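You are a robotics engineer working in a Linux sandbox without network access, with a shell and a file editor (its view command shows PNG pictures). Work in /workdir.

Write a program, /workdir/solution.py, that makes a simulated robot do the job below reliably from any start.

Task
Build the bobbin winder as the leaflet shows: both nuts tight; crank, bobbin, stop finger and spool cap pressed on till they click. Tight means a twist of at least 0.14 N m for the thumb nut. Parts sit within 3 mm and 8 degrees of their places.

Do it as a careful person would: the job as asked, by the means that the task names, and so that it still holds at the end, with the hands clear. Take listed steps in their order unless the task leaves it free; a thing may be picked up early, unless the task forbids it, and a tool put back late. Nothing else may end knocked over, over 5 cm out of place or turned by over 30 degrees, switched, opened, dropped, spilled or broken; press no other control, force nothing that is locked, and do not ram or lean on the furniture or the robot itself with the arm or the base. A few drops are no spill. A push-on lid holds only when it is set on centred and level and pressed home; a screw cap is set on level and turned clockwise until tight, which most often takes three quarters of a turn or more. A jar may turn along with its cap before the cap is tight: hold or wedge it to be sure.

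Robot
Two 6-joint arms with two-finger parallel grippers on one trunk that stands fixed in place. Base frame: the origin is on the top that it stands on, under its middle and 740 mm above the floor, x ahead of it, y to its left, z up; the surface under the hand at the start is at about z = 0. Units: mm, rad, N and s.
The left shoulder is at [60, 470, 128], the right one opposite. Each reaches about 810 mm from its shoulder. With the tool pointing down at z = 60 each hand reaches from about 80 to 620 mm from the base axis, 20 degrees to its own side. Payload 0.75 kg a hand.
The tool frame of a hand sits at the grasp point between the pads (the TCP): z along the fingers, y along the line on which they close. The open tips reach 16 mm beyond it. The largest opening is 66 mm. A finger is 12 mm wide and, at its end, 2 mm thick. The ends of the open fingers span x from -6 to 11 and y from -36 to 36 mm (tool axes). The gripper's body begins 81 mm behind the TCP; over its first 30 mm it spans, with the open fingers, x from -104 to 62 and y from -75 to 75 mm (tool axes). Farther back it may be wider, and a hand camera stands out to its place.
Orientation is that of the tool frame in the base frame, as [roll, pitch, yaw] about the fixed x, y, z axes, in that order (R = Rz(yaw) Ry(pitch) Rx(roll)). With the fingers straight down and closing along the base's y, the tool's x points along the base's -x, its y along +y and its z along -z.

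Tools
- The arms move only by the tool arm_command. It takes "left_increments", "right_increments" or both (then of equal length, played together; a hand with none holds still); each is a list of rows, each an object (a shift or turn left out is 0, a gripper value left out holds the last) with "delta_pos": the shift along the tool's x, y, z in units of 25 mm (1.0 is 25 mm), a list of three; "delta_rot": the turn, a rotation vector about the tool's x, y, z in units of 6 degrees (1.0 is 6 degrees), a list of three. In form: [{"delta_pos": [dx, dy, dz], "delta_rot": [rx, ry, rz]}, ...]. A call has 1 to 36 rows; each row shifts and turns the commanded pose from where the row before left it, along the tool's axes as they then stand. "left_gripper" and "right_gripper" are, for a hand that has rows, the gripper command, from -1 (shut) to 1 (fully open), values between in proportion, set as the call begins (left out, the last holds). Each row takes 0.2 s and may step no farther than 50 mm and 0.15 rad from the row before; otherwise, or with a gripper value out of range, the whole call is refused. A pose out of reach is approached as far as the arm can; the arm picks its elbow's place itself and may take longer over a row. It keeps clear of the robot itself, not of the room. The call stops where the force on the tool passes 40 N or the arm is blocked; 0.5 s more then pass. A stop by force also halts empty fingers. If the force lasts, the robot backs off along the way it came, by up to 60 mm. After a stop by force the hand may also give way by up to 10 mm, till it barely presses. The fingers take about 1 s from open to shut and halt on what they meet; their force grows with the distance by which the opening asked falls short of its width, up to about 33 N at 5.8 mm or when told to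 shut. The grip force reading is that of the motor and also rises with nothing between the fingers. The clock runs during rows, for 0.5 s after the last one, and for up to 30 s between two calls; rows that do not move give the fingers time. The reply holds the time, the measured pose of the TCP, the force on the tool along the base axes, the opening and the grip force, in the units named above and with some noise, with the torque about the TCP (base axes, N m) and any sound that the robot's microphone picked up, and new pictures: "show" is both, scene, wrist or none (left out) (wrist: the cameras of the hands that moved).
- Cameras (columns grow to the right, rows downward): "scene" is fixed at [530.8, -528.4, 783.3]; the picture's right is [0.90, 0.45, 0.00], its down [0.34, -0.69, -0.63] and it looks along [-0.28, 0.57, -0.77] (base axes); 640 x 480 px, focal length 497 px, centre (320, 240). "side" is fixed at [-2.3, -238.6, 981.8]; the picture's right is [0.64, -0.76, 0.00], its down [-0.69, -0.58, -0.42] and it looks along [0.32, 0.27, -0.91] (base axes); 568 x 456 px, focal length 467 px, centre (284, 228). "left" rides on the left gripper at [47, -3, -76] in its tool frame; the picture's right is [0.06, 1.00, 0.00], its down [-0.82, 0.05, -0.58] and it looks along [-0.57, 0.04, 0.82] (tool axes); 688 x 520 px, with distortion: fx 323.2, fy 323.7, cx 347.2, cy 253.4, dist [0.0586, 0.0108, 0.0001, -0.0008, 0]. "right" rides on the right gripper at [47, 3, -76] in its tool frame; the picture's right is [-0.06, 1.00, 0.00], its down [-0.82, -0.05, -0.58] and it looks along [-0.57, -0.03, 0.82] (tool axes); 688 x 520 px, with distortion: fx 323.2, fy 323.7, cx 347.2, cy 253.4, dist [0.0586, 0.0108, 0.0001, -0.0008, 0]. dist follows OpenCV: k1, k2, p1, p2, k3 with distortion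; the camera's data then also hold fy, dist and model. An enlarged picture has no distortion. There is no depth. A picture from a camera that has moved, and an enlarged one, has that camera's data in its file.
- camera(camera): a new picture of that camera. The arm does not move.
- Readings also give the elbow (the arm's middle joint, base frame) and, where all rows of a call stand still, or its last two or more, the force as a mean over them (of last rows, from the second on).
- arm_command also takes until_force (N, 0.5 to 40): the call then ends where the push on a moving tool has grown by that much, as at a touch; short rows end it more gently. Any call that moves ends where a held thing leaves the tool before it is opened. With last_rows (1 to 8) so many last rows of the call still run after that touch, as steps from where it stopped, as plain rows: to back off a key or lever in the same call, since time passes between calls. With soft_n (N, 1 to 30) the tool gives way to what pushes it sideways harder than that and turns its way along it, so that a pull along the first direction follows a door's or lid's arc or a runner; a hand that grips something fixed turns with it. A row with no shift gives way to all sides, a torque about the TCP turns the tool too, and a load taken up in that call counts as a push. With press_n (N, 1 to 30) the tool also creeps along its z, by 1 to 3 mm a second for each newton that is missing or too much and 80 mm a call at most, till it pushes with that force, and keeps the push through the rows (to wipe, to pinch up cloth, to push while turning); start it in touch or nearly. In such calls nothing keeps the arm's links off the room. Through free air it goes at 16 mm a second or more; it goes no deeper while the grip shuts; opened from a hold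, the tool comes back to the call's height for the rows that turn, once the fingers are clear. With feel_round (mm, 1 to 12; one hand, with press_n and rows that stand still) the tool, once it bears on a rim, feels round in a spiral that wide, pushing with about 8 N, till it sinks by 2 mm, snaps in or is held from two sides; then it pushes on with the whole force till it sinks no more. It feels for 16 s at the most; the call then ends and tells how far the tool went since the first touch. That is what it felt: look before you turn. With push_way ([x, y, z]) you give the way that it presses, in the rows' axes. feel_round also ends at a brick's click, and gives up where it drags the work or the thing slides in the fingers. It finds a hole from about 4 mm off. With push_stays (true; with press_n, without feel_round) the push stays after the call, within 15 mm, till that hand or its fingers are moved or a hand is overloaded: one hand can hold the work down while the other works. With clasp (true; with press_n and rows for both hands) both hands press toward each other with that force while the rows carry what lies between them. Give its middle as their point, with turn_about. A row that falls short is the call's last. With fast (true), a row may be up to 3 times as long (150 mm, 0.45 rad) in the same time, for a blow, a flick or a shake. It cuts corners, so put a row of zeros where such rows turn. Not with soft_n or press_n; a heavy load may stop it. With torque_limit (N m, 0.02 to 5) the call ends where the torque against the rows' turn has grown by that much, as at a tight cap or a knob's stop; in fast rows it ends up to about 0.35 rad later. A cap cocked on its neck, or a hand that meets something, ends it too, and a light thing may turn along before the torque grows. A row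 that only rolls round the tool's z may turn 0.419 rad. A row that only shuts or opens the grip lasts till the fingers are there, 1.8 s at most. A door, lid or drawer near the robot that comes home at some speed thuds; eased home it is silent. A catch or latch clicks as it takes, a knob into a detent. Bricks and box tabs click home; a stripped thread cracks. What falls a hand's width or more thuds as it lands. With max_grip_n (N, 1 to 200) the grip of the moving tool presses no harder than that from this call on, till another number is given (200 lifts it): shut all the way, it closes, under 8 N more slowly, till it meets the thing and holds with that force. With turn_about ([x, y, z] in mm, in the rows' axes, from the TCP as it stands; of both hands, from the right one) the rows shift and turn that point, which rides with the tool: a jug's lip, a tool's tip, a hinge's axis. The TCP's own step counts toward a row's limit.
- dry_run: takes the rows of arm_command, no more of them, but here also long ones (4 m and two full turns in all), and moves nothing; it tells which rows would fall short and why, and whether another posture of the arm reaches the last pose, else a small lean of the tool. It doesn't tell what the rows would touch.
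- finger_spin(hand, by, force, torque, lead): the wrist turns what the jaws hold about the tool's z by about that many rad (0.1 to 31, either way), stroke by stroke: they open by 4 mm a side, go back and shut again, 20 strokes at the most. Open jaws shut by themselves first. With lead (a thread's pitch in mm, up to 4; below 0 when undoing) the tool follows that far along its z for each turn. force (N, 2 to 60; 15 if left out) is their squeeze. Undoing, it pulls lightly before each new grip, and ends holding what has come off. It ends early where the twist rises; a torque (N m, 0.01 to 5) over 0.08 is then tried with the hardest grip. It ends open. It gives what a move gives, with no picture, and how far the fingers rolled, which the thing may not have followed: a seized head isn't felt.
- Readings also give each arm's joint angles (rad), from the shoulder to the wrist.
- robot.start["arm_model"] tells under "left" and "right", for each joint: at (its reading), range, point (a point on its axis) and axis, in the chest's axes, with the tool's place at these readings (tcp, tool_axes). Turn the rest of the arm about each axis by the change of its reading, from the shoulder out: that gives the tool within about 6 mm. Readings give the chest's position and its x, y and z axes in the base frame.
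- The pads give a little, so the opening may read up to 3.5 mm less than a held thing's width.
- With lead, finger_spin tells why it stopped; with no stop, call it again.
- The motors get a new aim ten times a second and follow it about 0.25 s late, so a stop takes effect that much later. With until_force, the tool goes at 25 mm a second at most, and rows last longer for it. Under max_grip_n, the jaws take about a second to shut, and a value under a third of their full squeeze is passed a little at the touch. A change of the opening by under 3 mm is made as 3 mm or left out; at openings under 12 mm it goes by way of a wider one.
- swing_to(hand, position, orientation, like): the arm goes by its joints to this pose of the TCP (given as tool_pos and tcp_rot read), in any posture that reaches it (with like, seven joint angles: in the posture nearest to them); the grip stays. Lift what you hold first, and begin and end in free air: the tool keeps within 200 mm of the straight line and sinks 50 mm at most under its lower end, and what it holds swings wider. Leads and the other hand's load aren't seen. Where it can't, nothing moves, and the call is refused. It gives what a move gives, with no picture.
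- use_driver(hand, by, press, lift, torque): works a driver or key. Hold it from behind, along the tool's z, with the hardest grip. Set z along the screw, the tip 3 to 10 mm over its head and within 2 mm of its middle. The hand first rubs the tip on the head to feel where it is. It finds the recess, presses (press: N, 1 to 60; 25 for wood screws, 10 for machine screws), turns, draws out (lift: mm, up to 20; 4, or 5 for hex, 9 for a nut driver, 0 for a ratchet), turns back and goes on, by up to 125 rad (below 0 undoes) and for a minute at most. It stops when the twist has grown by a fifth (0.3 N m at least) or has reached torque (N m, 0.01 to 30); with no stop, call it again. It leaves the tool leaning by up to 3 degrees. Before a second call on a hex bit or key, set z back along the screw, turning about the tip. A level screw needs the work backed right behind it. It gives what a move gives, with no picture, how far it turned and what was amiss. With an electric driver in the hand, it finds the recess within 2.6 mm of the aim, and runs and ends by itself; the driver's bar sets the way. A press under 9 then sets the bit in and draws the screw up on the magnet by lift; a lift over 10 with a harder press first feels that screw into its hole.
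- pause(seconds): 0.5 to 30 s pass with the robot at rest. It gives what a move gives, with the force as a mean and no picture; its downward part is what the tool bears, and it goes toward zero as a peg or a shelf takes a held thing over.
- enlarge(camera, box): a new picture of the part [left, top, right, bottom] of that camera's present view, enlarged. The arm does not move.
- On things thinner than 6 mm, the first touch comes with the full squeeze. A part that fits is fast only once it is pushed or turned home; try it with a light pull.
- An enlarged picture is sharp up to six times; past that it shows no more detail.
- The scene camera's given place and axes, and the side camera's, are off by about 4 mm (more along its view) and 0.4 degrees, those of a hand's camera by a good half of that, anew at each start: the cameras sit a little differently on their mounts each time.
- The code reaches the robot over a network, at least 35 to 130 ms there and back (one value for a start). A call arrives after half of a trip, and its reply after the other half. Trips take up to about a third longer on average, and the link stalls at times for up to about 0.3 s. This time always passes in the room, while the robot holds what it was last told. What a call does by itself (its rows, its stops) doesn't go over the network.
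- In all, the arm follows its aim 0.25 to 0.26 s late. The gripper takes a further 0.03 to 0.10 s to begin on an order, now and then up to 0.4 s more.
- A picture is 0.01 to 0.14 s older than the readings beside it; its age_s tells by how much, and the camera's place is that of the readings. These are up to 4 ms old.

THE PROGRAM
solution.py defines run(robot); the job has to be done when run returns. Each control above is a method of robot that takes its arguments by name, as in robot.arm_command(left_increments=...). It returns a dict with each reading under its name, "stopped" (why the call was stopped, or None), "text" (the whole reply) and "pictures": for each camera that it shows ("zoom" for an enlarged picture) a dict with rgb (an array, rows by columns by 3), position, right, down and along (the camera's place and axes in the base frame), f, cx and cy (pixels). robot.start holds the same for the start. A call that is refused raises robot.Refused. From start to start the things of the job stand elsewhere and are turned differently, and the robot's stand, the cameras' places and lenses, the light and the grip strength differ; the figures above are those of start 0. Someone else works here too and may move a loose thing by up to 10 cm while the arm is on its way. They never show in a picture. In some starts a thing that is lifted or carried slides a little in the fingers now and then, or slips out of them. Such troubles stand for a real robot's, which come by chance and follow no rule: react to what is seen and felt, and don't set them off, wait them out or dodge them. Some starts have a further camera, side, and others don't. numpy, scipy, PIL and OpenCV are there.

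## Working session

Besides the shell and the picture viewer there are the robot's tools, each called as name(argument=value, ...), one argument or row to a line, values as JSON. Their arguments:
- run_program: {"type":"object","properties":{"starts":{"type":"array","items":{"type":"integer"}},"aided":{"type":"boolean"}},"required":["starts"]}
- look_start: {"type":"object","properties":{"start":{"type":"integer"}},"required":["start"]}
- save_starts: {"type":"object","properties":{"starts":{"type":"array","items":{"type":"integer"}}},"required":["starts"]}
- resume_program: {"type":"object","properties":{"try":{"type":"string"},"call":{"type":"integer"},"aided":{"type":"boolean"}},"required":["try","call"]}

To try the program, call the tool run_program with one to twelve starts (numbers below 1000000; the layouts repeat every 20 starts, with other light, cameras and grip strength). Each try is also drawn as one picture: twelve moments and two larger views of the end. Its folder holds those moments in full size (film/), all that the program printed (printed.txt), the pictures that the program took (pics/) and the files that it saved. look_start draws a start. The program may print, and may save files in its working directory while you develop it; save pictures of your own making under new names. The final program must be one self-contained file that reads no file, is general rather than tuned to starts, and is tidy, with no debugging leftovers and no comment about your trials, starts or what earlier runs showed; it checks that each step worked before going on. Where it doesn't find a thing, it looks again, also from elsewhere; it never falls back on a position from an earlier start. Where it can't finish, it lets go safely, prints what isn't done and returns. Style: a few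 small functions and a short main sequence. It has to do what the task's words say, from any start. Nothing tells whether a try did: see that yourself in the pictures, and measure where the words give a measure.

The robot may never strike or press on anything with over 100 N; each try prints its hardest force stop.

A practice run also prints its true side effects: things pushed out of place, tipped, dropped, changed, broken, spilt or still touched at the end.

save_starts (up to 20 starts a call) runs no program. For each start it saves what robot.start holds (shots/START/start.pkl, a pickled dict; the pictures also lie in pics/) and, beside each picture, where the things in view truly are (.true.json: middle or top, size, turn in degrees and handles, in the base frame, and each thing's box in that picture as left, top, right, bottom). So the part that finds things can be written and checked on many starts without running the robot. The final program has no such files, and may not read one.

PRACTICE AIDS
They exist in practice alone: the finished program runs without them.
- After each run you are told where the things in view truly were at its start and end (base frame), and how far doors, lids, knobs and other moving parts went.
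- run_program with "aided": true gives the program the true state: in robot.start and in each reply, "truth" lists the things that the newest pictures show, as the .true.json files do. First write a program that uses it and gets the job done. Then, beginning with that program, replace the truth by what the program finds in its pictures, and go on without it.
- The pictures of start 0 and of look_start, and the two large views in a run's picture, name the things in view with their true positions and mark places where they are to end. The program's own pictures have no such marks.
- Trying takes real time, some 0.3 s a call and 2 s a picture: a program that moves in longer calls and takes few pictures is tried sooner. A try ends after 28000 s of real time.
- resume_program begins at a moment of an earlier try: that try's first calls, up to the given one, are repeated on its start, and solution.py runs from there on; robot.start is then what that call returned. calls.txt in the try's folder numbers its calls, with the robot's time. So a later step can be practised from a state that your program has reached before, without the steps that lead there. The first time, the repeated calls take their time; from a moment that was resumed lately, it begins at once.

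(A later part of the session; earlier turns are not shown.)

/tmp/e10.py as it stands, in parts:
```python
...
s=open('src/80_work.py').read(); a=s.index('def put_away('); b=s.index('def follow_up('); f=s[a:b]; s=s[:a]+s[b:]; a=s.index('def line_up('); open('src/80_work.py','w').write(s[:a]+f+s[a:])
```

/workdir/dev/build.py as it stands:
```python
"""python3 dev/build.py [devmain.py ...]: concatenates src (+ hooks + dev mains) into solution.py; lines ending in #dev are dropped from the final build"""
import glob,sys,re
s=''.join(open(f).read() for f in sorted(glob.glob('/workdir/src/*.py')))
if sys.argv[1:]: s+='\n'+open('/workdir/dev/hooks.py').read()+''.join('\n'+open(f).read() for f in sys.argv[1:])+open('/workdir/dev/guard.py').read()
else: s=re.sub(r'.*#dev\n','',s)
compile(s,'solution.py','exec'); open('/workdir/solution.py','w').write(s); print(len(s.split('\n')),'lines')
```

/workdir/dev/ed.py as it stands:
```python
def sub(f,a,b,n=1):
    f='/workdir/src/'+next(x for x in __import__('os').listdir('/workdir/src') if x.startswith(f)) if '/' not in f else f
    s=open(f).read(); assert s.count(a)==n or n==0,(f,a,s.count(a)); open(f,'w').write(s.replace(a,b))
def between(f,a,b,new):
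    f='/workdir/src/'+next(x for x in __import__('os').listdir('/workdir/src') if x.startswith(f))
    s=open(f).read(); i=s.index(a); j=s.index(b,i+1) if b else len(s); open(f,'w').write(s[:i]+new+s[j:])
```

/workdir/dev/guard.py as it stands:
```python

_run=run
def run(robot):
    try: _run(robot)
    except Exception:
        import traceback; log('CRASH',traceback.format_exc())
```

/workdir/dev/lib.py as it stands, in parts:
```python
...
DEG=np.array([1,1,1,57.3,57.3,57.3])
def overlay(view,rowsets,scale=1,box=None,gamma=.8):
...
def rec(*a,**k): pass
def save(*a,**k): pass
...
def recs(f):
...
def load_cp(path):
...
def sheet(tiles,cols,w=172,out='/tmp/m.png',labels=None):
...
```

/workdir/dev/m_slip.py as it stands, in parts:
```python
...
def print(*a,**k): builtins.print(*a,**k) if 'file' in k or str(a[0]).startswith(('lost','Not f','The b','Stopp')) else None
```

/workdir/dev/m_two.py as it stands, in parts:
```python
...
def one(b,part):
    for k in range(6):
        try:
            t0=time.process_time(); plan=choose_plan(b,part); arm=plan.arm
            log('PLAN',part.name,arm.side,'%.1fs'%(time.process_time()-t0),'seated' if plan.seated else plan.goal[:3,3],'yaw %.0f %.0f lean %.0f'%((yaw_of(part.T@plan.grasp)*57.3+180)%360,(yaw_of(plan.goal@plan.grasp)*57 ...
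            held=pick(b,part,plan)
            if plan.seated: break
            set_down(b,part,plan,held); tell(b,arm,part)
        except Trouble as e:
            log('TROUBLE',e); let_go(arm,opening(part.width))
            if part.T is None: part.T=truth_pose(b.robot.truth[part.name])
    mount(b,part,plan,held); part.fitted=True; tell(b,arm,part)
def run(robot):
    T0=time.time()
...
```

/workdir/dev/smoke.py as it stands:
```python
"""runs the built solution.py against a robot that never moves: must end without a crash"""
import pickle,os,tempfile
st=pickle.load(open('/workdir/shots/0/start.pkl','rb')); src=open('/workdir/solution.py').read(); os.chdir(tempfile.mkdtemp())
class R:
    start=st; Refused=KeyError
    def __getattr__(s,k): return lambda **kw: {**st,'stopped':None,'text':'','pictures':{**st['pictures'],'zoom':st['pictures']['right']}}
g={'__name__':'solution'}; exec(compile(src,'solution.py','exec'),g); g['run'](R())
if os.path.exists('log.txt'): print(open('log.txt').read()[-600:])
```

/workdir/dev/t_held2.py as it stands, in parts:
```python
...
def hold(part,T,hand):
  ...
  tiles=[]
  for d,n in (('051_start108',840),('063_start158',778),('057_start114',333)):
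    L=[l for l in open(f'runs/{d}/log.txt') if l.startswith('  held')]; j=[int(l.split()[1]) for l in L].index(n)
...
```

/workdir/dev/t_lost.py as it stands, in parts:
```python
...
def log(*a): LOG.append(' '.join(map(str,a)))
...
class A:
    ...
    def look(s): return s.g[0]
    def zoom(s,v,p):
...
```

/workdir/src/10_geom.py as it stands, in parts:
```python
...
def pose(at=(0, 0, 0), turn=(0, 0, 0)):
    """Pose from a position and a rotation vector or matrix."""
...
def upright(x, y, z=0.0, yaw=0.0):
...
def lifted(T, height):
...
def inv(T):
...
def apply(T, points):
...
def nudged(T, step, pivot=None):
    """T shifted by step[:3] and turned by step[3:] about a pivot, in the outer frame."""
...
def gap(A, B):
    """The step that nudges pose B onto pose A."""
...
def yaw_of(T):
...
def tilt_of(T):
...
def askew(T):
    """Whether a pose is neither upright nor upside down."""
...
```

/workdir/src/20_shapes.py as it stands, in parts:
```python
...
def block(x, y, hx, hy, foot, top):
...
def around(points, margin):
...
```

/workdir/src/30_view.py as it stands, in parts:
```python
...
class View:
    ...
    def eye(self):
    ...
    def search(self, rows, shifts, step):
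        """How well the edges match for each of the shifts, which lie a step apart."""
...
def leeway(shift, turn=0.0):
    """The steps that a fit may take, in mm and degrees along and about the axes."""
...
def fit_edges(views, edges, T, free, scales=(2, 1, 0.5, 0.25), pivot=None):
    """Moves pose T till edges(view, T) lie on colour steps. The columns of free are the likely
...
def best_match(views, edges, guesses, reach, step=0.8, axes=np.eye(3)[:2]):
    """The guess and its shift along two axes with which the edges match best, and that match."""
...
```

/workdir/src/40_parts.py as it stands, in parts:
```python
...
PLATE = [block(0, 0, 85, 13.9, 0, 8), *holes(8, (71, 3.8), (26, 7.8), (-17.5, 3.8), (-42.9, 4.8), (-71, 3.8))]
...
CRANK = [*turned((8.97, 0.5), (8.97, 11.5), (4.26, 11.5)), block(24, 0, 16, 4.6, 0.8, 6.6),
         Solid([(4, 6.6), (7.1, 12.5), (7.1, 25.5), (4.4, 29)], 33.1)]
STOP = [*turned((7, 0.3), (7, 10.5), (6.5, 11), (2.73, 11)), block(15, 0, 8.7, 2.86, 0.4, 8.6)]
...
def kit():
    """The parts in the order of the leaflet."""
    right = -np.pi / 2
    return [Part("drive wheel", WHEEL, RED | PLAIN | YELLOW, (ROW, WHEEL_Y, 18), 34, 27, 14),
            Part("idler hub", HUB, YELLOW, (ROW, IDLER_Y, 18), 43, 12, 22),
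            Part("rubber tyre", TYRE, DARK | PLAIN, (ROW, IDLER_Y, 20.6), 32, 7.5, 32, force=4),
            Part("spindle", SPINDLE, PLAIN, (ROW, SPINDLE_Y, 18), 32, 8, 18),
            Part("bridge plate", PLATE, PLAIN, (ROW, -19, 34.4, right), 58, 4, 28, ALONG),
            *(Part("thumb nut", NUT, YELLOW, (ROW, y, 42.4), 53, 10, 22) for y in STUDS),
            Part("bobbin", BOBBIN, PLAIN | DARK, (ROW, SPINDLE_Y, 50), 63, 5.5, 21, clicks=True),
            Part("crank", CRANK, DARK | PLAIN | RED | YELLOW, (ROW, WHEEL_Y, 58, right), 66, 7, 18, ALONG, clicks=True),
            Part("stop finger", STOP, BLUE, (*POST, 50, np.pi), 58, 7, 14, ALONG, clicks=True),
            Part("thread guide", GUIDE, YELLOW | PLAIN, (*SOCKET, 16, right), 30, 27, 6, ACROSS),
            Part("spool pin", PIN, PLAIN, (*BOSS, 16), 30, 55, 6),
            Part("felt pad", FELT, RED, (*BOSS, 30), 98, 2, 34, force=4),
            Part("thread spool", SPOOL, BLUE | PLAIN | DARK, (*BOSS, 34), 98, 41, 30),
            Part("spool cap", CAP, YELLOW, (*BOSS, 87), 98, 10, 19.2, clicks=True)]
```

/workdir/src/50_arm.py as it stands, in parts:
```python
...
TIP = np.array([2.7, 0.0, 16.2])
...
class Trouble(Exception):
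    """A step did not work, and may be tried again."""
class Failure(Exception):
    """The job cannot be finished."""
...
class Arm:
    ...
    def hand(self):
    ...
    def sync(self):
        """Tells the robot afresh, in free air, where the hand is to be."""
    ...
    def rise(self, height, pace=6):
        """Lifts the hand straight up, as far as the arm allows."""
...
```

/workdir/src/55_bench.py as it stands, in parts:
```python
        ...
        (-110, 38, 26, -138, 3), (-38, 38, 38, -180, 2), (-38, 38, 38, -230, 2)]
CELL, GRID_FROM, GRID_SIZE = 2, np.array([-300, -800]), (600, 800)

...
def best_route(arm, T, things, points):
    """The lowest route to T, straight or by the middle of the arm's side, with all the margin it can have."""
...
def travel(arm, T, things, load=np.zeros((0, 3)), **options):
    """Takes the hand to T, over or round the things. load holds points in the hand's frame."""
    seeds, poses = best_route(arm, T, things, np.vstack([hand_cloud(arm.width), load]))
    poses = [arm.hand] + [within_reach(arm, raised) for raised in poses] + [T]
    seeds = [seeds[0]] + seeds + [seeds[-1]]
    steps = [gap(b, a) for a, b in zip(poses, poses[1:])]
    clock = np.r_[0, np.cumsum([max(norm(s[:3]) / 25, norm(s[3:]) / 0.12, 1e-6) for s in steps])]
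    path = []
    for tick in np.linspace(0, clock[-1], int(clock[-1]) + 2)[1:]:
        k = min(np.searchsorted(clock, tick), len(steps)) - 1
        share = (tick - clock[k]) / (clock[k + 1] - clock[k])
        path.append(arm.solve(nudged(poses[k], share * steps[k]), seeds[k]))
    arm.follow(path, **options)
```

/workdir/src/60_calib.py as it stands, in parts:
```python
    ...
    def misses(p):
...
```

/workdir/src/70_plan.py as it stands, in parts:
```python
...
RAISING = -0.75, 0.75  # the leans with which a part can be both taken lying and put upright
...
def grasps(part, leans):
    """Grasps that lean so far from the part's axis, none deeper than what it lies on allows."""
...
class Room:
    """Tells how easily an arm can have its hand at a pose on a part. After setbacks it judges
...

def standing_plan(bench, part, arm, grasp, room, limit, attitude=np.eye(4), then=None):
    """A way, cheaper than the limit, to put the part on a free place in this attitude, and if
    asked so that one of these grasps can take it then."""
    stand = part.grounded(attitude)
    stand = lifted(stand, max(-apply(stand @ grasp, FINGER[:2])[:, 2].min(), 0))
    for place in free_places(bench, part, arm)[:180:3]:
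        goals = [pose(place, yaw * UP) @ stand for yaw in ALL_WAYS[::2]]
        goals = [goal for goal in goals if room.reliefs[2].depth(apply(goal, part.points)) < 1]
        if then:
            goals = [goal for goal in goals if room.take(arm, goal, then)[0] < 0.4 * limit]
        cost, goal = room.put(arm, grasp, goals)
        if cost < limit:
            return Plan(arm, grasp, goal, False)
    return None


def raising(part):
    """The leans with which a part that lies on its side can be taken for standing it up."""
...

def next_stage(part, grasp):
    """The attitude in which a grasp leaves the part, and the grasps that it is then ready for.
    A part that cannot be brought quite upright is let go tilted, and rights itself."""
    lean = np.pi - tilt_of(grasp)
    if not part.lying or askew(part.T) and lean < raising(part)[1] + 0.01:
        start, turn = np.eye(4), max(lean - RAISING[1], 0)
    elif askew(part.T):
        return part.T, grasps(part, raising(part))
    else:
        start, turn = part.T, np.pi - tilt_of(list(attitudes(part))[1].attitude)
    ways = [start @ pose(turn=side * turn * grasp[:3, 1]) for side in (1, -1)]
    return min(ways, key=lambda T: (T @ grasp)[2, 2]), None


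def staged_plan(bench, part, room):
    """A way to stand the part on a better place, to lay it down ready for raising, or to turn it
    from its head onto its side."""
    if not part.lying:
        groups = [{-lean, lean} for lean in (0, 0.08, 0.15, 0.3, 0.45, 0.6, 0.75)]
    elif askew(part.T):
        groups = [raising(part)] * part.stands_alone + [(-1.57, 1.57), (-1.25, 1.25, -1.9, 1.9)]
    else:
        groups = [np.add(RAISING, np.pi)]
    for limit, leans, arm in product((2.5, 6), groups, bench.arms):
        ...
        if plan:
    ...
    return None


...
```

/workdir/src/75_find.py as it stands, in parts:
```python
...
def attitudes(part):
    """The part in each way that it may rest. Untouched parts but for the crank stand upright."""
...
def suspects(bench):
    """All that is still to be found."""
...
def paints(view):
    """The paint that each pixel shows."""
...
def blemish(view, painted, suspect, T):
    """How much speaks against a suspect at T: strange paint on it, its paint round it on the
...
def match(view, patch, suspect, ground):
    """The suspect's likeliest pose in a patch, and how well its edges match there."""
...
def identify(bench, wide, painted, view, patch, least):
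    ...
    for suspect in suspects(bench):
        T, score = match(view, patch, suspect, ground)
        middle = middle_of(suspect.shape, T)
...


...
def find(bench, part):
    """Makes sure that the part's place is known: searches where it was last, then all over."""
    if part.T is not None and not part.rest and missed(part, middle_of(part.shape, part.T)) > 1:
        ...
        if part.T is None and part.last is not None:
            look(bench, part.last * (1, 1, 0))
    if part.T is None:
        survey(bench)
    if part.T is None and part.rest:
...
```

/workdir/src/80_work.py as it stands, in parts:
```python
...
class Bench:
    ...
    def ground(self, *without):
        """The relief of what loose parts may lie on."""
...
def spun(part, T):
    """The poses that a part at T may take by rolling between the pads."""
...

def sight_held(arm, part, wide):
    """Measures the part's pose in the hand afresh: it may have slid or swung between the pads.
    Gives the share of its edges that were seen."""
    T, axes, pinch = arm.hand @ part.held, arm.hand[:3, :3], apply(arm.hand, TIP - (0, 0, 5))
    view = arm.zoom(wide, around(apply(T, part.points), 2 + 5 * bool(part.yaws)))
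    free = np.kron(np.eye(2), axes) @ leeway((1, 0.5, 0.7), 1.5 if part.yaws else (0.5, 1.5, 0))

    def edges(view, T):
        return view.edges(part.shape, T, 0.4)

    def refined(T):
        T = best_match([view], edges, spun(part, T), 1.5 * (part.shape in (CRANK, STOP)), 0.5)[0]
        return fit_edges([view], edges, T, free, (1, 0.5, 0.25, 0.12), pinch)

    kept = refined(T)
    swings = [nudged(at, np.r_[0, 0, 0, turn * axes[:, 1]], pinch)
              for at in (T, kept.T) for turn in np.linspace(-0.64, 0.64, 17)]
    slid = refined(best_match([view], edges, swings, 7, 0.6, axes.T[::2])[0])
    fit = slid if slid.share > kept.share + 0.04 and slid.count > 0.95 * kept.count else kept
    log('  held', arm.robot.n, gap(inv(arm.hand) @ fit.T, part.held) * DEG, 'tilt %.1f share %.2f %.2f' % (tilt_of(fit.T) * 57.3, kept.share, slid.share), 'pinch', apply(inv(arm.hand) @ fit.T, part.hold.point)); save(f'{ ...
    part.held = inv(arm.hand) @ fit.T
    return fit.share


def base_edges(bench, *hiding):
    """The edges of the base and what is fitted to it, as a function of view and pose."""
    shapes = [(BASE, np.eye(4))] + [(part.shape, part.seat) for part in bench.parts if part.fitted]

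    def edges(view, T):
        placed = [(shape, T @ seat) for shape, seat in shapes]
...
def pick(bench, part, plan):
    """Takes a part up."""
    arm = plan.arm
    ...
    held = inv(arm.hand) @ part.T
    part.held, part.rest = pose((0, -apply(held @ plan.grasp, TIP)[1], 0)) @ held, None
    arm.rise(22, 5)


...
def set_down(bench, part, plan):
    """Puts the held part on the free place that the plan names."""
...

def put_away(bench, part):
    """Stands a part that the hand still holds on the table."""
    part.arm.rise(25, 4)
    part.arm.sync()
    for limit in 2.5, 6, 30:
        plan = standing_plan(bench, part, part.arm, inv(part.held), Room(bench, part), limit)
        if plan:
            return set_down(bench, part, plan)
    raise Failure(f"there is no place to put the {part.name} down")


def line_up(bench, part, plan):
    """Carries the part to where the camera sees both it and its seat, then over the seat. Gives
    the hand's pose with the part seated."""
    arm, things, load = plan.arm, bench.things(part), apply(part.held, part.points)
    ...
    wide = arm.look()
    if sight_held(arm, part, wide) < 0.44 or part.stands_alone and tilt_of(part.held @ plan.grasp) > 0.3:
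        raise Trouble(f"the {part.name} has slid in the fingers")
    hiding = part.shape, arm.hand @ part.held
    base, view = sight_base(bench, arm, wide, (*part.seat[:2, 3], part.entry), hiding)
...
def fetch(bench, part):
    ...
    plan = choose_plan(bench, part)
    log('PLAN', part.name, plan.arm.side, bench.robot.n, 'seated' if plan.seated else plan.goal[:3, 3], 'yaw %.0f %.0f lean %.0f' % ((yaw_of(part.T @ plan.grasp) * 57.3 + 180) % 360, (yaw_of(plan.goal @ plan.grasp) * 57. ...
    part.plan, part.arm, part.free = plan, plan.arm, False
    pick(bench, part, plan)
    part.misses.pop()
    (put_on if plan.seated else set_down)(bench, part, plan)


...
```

```bash
cd /workdir; export OMP_NUM_THREADS=1; python3 - <<'E'
exec(open('dev/ed.py').read())
between('80','def sight_held(','def base_edges(','''def sight_held(arm, part, wide):
    """Measures the part's pose in the hand afresh: it may have slid down or swung between the
    pads. Gives the share of its edges that were seen."""
    T, axes, pinch = arm.hand @ part.held, arm.hand[:3, :3], apply(arm.hand, TIP - (0, 0, 5))
    view = arm.zoom(wide, around(apply(T, part.points), 2 + 5 * bool(part.yaws)))
    free = np.kron(np.eye(2), axes) @ leeway((1, 0.5, 0.7), 1.5 if part.yaws else (0.5, 1.5, 0))

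    def edges(view, T):
        return view.edges(part.shape, T, 0.4)

    def refined(guesses, *search):
        guess = best_match([view], edges, guesses, *search)[0]
        return fit_edges([view], edges, guess, free, (1, 0.5, 0.25, 0.12), pinch)

    fit = kept = refined(spun(part, T), 1.5 * (part.shape in (CRANK, STOP)), 0.5)
    slid = refined([lifted(at, -z) for at in spun(part, T)[::3] for z in np.arange(2, 12, 0.7)], 1, 0.5)
    swings = [nudged(T, np.r_[0, 0, -3, turn * axes[:, 1]], pinch) for turn in np.linspace(-0.6, 0.6, 13)]
    for others in [slid], [refined(spun(part, at)[::3], 8, 0.7, axes.T[::2]) for at in swings]:
        better = [other for other in others
                  if other.share > max(fit.share + 0.04, 0.45) and other.count > 0.95 * kept.count]
        fit = max(better, key=lambda other: other.share, default=fit)
    log('  held', arm.robot.n, gap(inv(arm.hand) @ fit.T, part.held) * DEG, 'tilt %.1f share %.2f %.2f' % (tilt_of(fit.T) * 57.3, kept.share, fit.share), 'pinch', apply(inv(arm.hand) @ fit.T, part.hold.point)); save(f'{arm.robot.n:04d}_held', view, [edges(view, fit.T)[::2]]); rec('held', part.name, view, fit.T, hand=arm.hand, guess=T)  #dev
    part.held = inv(arm.hand) @ fit.T
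    if tilt_of(inv(T) @ fit.T) > 0.25:
        raise Trouble(f"the {part.name} has swung in the fingers")
    return fit.share


''')
sub('80','''    if sight_held(arm, part, wide) < 0.44 or part.stands_alone and tilt_of(part.held @ plan.grasp) > 0.3:
        raise Trouble(f"the {part.name} has slid in the fingers")
''','''    if sight_held(arm, part, wide) < 0.44:
        raise Trouble(f"the {part.name} is not held as it was taken")
''')
between('80','def put_away(','def line_up(','''def put_away(bench, part):
    """Puts a part that the hand still holds on the table, as upright as it can."""
    arm, grasp, room = part.arm, inv(part.held), Room(bench, part)
    arm.rise(25, 4)
    arm.sync()
    for lean, limit in (0.8, 2.5), (0.8, 6), (0.8, 30), (0, 30):
        attitude = tipped(np.eye(4), grasp, max(np.pi - tilt_of(grasp) - lean, 0))
        plan = standing_plan(bench, part, arm, grasp, room, limit, attitude)
        if plan:
            return set_down(bench, part, plan)
    raise Failure(f"there is no place to put the {part.name} down")


''')
between('70','def next_stage(','def staged_plan(','''def tipped(T, grasp, turn):
    """T, turned so far between the pads as to bring the hand more upright."""
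    ways = [T @ pose(turn=side * turn * grasp[:3, 1]) for side in (1, -1)]
    return min(ways, key=lambda way: (way @ grasp)[2, 2])


def next_stage(part, grasp):
    """The attitude in which a grasp leaves the part, and the grasps that it is then ready for.
    A part that cannot be brought quite upright is let go tilted, and rights itself."""
    lean = np.pi - tilt_of(grasp)
    if not part.lying or askew(part.T) and lean < raising(part)[1] + 0.01:
        return tipped(np.eye(4), grasp, max(lean - RAISING[1], 0)), None
    if askew(part.T):
        return part.T, grasps(part, raising(part))
    return tipped(part.T, grasp, np.pi - tilt_of(list(attitudes(part))[1].attitude)), None


''')
sub('70','limit, attitude=np.eye(4), then=None):','limit, attitude, then=None):')
# cruise
sub('55','''CELL, GRID_FROM''','''# Loose parts may have been moved, so the hands travel higher than the tallest of them.
STRAYS = [([block(250, 0, 400, 700, 0, 52)], np.eye(4))]
CELL, GRID_FROM''')
sub('55','best_route(arm, T, things, np.vstack','best_route(arm, T, things + STRAYS, np.vstack')
# knocked over
sub('75','''            look(bench, part.last * (1, 1, 0))
''','''            look(bench, part.last * (1, 1, 0))
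            part.touched |= part.T is None
''')
sub('75','''    """Makes sure that the part's place is known: searches where it was last, then all over."""''','''    """Makes sure that the part's place is known: searches where it was last, then all over. One
    that does not stand near its last place may have been knocked over."""''')
sub('75','''        T, score = match(view, patch, suspect, ground)''','''        T, score = match(wide if suspect.shape is PLATE else view, patch, suspect, ground)''')
E
cat src/10_geom.py; cat dev/t_lost.py | head -40
```

```text
# ------------------------------------------------------------------ poses (4 x 4, mm)

UP = np.array([0.0, 0.0, 1.0])


def pose(at=(0, 0, 0), turn=(0, 0, 0)):
    """Pose from a position and a rotation vector or matrix."""
    T = np.eye(4)
    turn = np.asarray(turn, float)
    T[:3, :3] = turn if turn.ndim == 2 else cv2.Rodrigues(turn)[0]
    T[:3, 3] = at
    return T


def upright(x, y, z=0.0, yaw=0.0):
    return pose((x, y, z), (0, 0, yaw))


def lifted(T, height):
    return pose((0, 0, height)) @ T


def inv(T):
    return pose(-T[:3, :3].T @ T[:3, 3], T[:3, :3].T)


def apply(T, points):
    return np.asarray(points, float) @ T[:3, :3].T + T[:3, 3]


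def rotvec(R):
    return Rotation.from_matrix(R[:3, :3]).as_rotvec()


def nudged(T, step, pivot=None):
    """T shifted by step[:3] and turned by step[3:] about a pivot, in the outer frame."""
    pivot = T[:3, 3] if pivot is None else np.asarray(pivot, float)
    return pose(pivot + step[:3], step[3:]) @ pose(-pivot) @ T


def gap(A, B):
    """The step that nudges pose B onto pose A."""
    return np.r_[A[:3, 3] - B[:3, 3], rotvec(A[:3, :3] @ B[:3, :3].T)]


def yaw_of(T):
    return np.arctan2(T[1, 0], T[0, 0])


def tilt_of(T):
    return np.arccos(np.clip(T[2, 2], -1, 1))


def askew(T):
    """Whether a pose is neither upright nor upside down."""
    return abs(T[2, 2]) < 0.985


def wrap(angle):
    return (angle + np.pi) % (2 * np.pi) - np.pi


def unit(v):
    return v / np.maximum(norm(v, axis=-1, keepdims=True), 1e-9)
"""t_lost.py [-v] [case numbers]: searches again, on the recorded views, for parts that fell"""
exec(open('dev/lib.py').read())
import itertools
# run, part, true middle
CASES=[('041_start81',4,(360,24,4)),('041_start80',4,(261,-12,24)),('041_start82',4,(306,-165,12)),('041_start83',4,(344,-48,4)),('041_start84',4,(245,16,4)),('041_start87',4,(365,28,4)),
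 ('041_start80',11,(265,51,26)),('041_start85',11,(276,49,57)),('041_start86',11,(209,59,19)),('041_start84',7,(286,174,10)),('041_start84',12,(233,234,24)),
 ('041_start81',9,(277,-80,22)),('041_start81',10,(340,269,32)),('041_start87',1,(436,222,13)),('041_start87',11,(298,120,7)),('041_start84',10,(250,260,11))]
VERBOSE='-v' in sys.argv
LOG=[]
def log(*a): LOG.append(' '.join(map(str,a)))
def groups(d,name):
    on=False; g=None
    for tag,n,v,T,k in recs(f'runs/{d}/rec.pkl'):
        if on and tag=='seen': break
        on|=tag=='seen' and n==name
        if on and tag=='survey':
            if g: yield g
            g=[v]
        elif on and g and tag=='patch': g.append(v)
    if g: yield g
def crop(v,p):
    px=np.clip(v.pixels(p),0,v.size); low,high=px.min(0),px.max(0); size=v.size*np.clip(((high-low+24)/v.size).max(),1/3,.9); c=np.clip((low+high-size)/2,0,v.size-size).astype(int); size=size.astype(int)
    z=View.__new__(View); z.__dict__.update(v.__dict__); s=v.size/size; z.grains={}
    z.rgb=cv2.resize(v.rgb[c[1]:c[1]+size[1],c[0]:c[0]+size[0]],tuple(v.size),interpolation=cv2.INTER_CUBIC); z.blind=cv2.resize(v.blind[c[1]:c[1]+size[1],c[0]:c[0]+size[0]].astype(np.uint8),tuple(v.size))>0
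    z.f=v.f*s; z.centre=(v.centre-c+.5)*s-.5; return z
class A:
    side='x'
    def __init__(s,g): s.g=g
    def look(s): return s.g[0]
    def zoom(s,v,p):
        q=p.reshape(4,-1,3).mean(0); c=crop(v,p)
        ok=[z for z in s.g[1:] if z.sees(q,0).mean()>.97*v.sees(q,0).mean() and z.f[0]>.7*c.f[0]]
        return max(ok,key=lambda z:z.f[0]) if ok else c
def setup(i):
    d,k,at=CASES[i]; b=load_cp(f'runs/{d}/cp_{k-1 if k!=7 else 4}.pkl'); p=b.parts[k]
    for q in b.parts:
        if q.T is None and not q.fitted: q.T=pose((900,0,0)); q.rest=None
    if k>4 and d[-2:] in('81','84'):
        b.parts[4].T={'81':upright(360,24,0,np.radians(-86)),'84':upright(245,16,0,np.radians(-95))}[d[-2:]]
        if d[-2:]=='81': b.rests[0].T=upright(425,85,0,np.radians(-110))
```

```bash
cd /workdir; export OMP_NUM_THREADS=1; python3 - <<'E'
exec(open('dev/ed.py').read())
sub('75','''            part.touched |= part.T is None
''','''            if part.T is None:
                part.touched = part.fallen = True
''')
E
cat > /tmp/a6.py <<'E'
exec(open('dev/lib.py').read())
tiles=[]
for d in ('068_start217','057_start114'):
    b=load_cp(f'runs/{d}/cp_3.pkl'); p=b.parts[4]; print(d,'was',p.T[:3,3],yaw_of(p.T)*57.3); p.rest=None; p.T=None; p.touched=True
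    on=False; n=0
    for tag,name,v,T,k in recs(f'runs/{d}/rec.pkl'):
        if on and tag=='seen': print('then seen',T[:3,3],yaw_of(T)*57.3,tilt_of(T)*57.3); break
        on|=tag=='seen' and name=='bridge plate'
        if on and tag=='survey': wide=v
        if on and tag=='patch':
            for label,vv in(('zoom',v),('wide',wide)):
                r=[(match(vv,k['patch'],s,b.ground()),s) for s in suspects(b)]
                (T,sc),s=max(r,key=lambda x:x[0][1]-x[1].handicap); print(label,'%.2f'%sc,s.handicap,T[:3,3],'%.0f %.0f'%(yaw_of(T)*57.3,tilt_of(T)*57.3),'blemish %.2f'%blemish(wide,paints(wide),s,T))
                if label=='wide' and sc>.4: tiles.append(overlay(wide,[wide.edges(PLATE,T,2)]))
sheet(tiles[:4],2,560)
E
python3 -W ignore /tmp/a6.py
```

```text
068_start217 was [322.44  66.33  12.36] -79.83270157541617
zoom 0.94 0.08 [323.08  67.93  11.79] -78 9 blemish 0.00
wide 0.95 0 [322.1   67.96  12.19] -78 1 blemish 0.00
then seen [332.14  16.2   12.4 ] 101.77698631698091 1.6855590733043277
057_start114 was [282.63  31.23  12.55] -96.90332121474331
zoom 0.57 0 [146.4   15.03  28.86] -92 10 blemish 0.00
wide 0.56 0 [145.18  16.13  22.57] -93 10 blemish 0.00
then seen [146.87  17.45  38.69] -92.70395072852736 18.79393228439252
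```

```bash
cd /workdir; export OMP_NUM_THREADS=1; python3 - <<'E'
exec(open('dev/ed.py').read())
sub('80','''    part.held, part.rest = pose((0, -apply(held @ plan.grasp, TIP)[1], 0)) @ held, None
    arm.rise(22, 5)
''','''    part.held, part.rest = pose((0, -apply(held @ plan.grasp, TIP)[1], 0)) @ held, None
''')
sub('80','''    """Takes a part up."""''','''    """Takes hold of a part."""''')
sub('80','''    part.misses.pop()
''','''    part.misses.pop()
    plan.arm.rise(22, 5)
''')
import glob,collections
S=collections.defaultdict(list)
for f in sorted(glob.glob('runs/0[3-6]*/printed.txt')):
    if f[5:8] in('059','064','041','039','040'): continue
    t=open(f).read(); S[int(f.split('start')[1].split('/')[0])].append((f[5:8],t.count('held thing left')))
print({k:[x for x in v if x[1]] for k,v in sorted(S.items()) if any(x[1] for x in v)}); print(len(S))
E
python3 dev/build.py dev/m_none.py && python3 -W ignore dev/smoke.py 2>&1 | tail -3
python3 - <<'E'
import glob,re,numpy as np
for f in sorted(glob.glob('/workdir/runs/068*/log.txt')):
    name='?'; seq=[]
    for l in open(f):
        m=re.search(r'PLAN (\w+( \w+)?) (left|right)',l)
        if m: name=m.group(1)
        if name!='stop finger': continue
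        m=re.search(r'inspect (\d+) \[(.*)\] score',l)
        if m: seq.append(round(float(m.group(2).split()[5]),1))
        if 'turned back' in l: seq.append('T')
        m=re.search(r'press z (\S+) \[(.*?)\]',l)
        if m: seq.append('%s:%.0f'%(m.group(1),float(m.group(2).split()[2])))
    print(f[-16:-8],*seq)
E
```

```text
{40: [('031', 1)], 44: [('031', 1)], 61: [('038', 2)], 91: [('047', 1)], 96: [('047', 1)], 106: [('051', 1)], 120: [('057', 1)], 128: [('058', 1)], 168: [('065', 1)], 171: [('065', 2)], 174: [('065', 1)], 175: [('065', 1)], 180: [('066', 1)], 186: [('066', 2)], 211: [('068', 2)], 214: [('068', 1)], 217: [('068', 1)]}
164
2140 lines
FAILED 24 the base was not found
END 0.0

start208 4.4 T -2.3 62.2:17 62.1:23 62.0:26 61.4:28 -3.3
start209 2.1 62.2:15 61.1:17 0.4
start210 0.7 -0.9 62.1:19 62.1:18 61.2:24 -2.6
start211 -0.9 62.4:19 62.5:13 62.5:16 61.6:22 -0.5
start212 1.6 61.9:12 61.8:16 61.1:20 1.4
start213 -0.7 61.9:16 61.9:17 61.8:22 60.9:26 -1.3
start214 1.1 62.3:13 62.2:18 61.3:25 -0.1
start215 0.4 -0.7 62.4:17 62.4:18 62.2:26 61.7:20 -0.2
start216 1.5 62.7:13 62.3:21 61.3:27 -0.1
start217
start218 1.3 62.7:11 62.6:18 62.5:26 62.5:26 61.5:28 0.4
start219 4.8 4.8 T -6.9 T -5.6 T -5.7 T 0.8 62.5:14 62.4:20 62.3:25 62.3:21 61.5:24 1.5
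```

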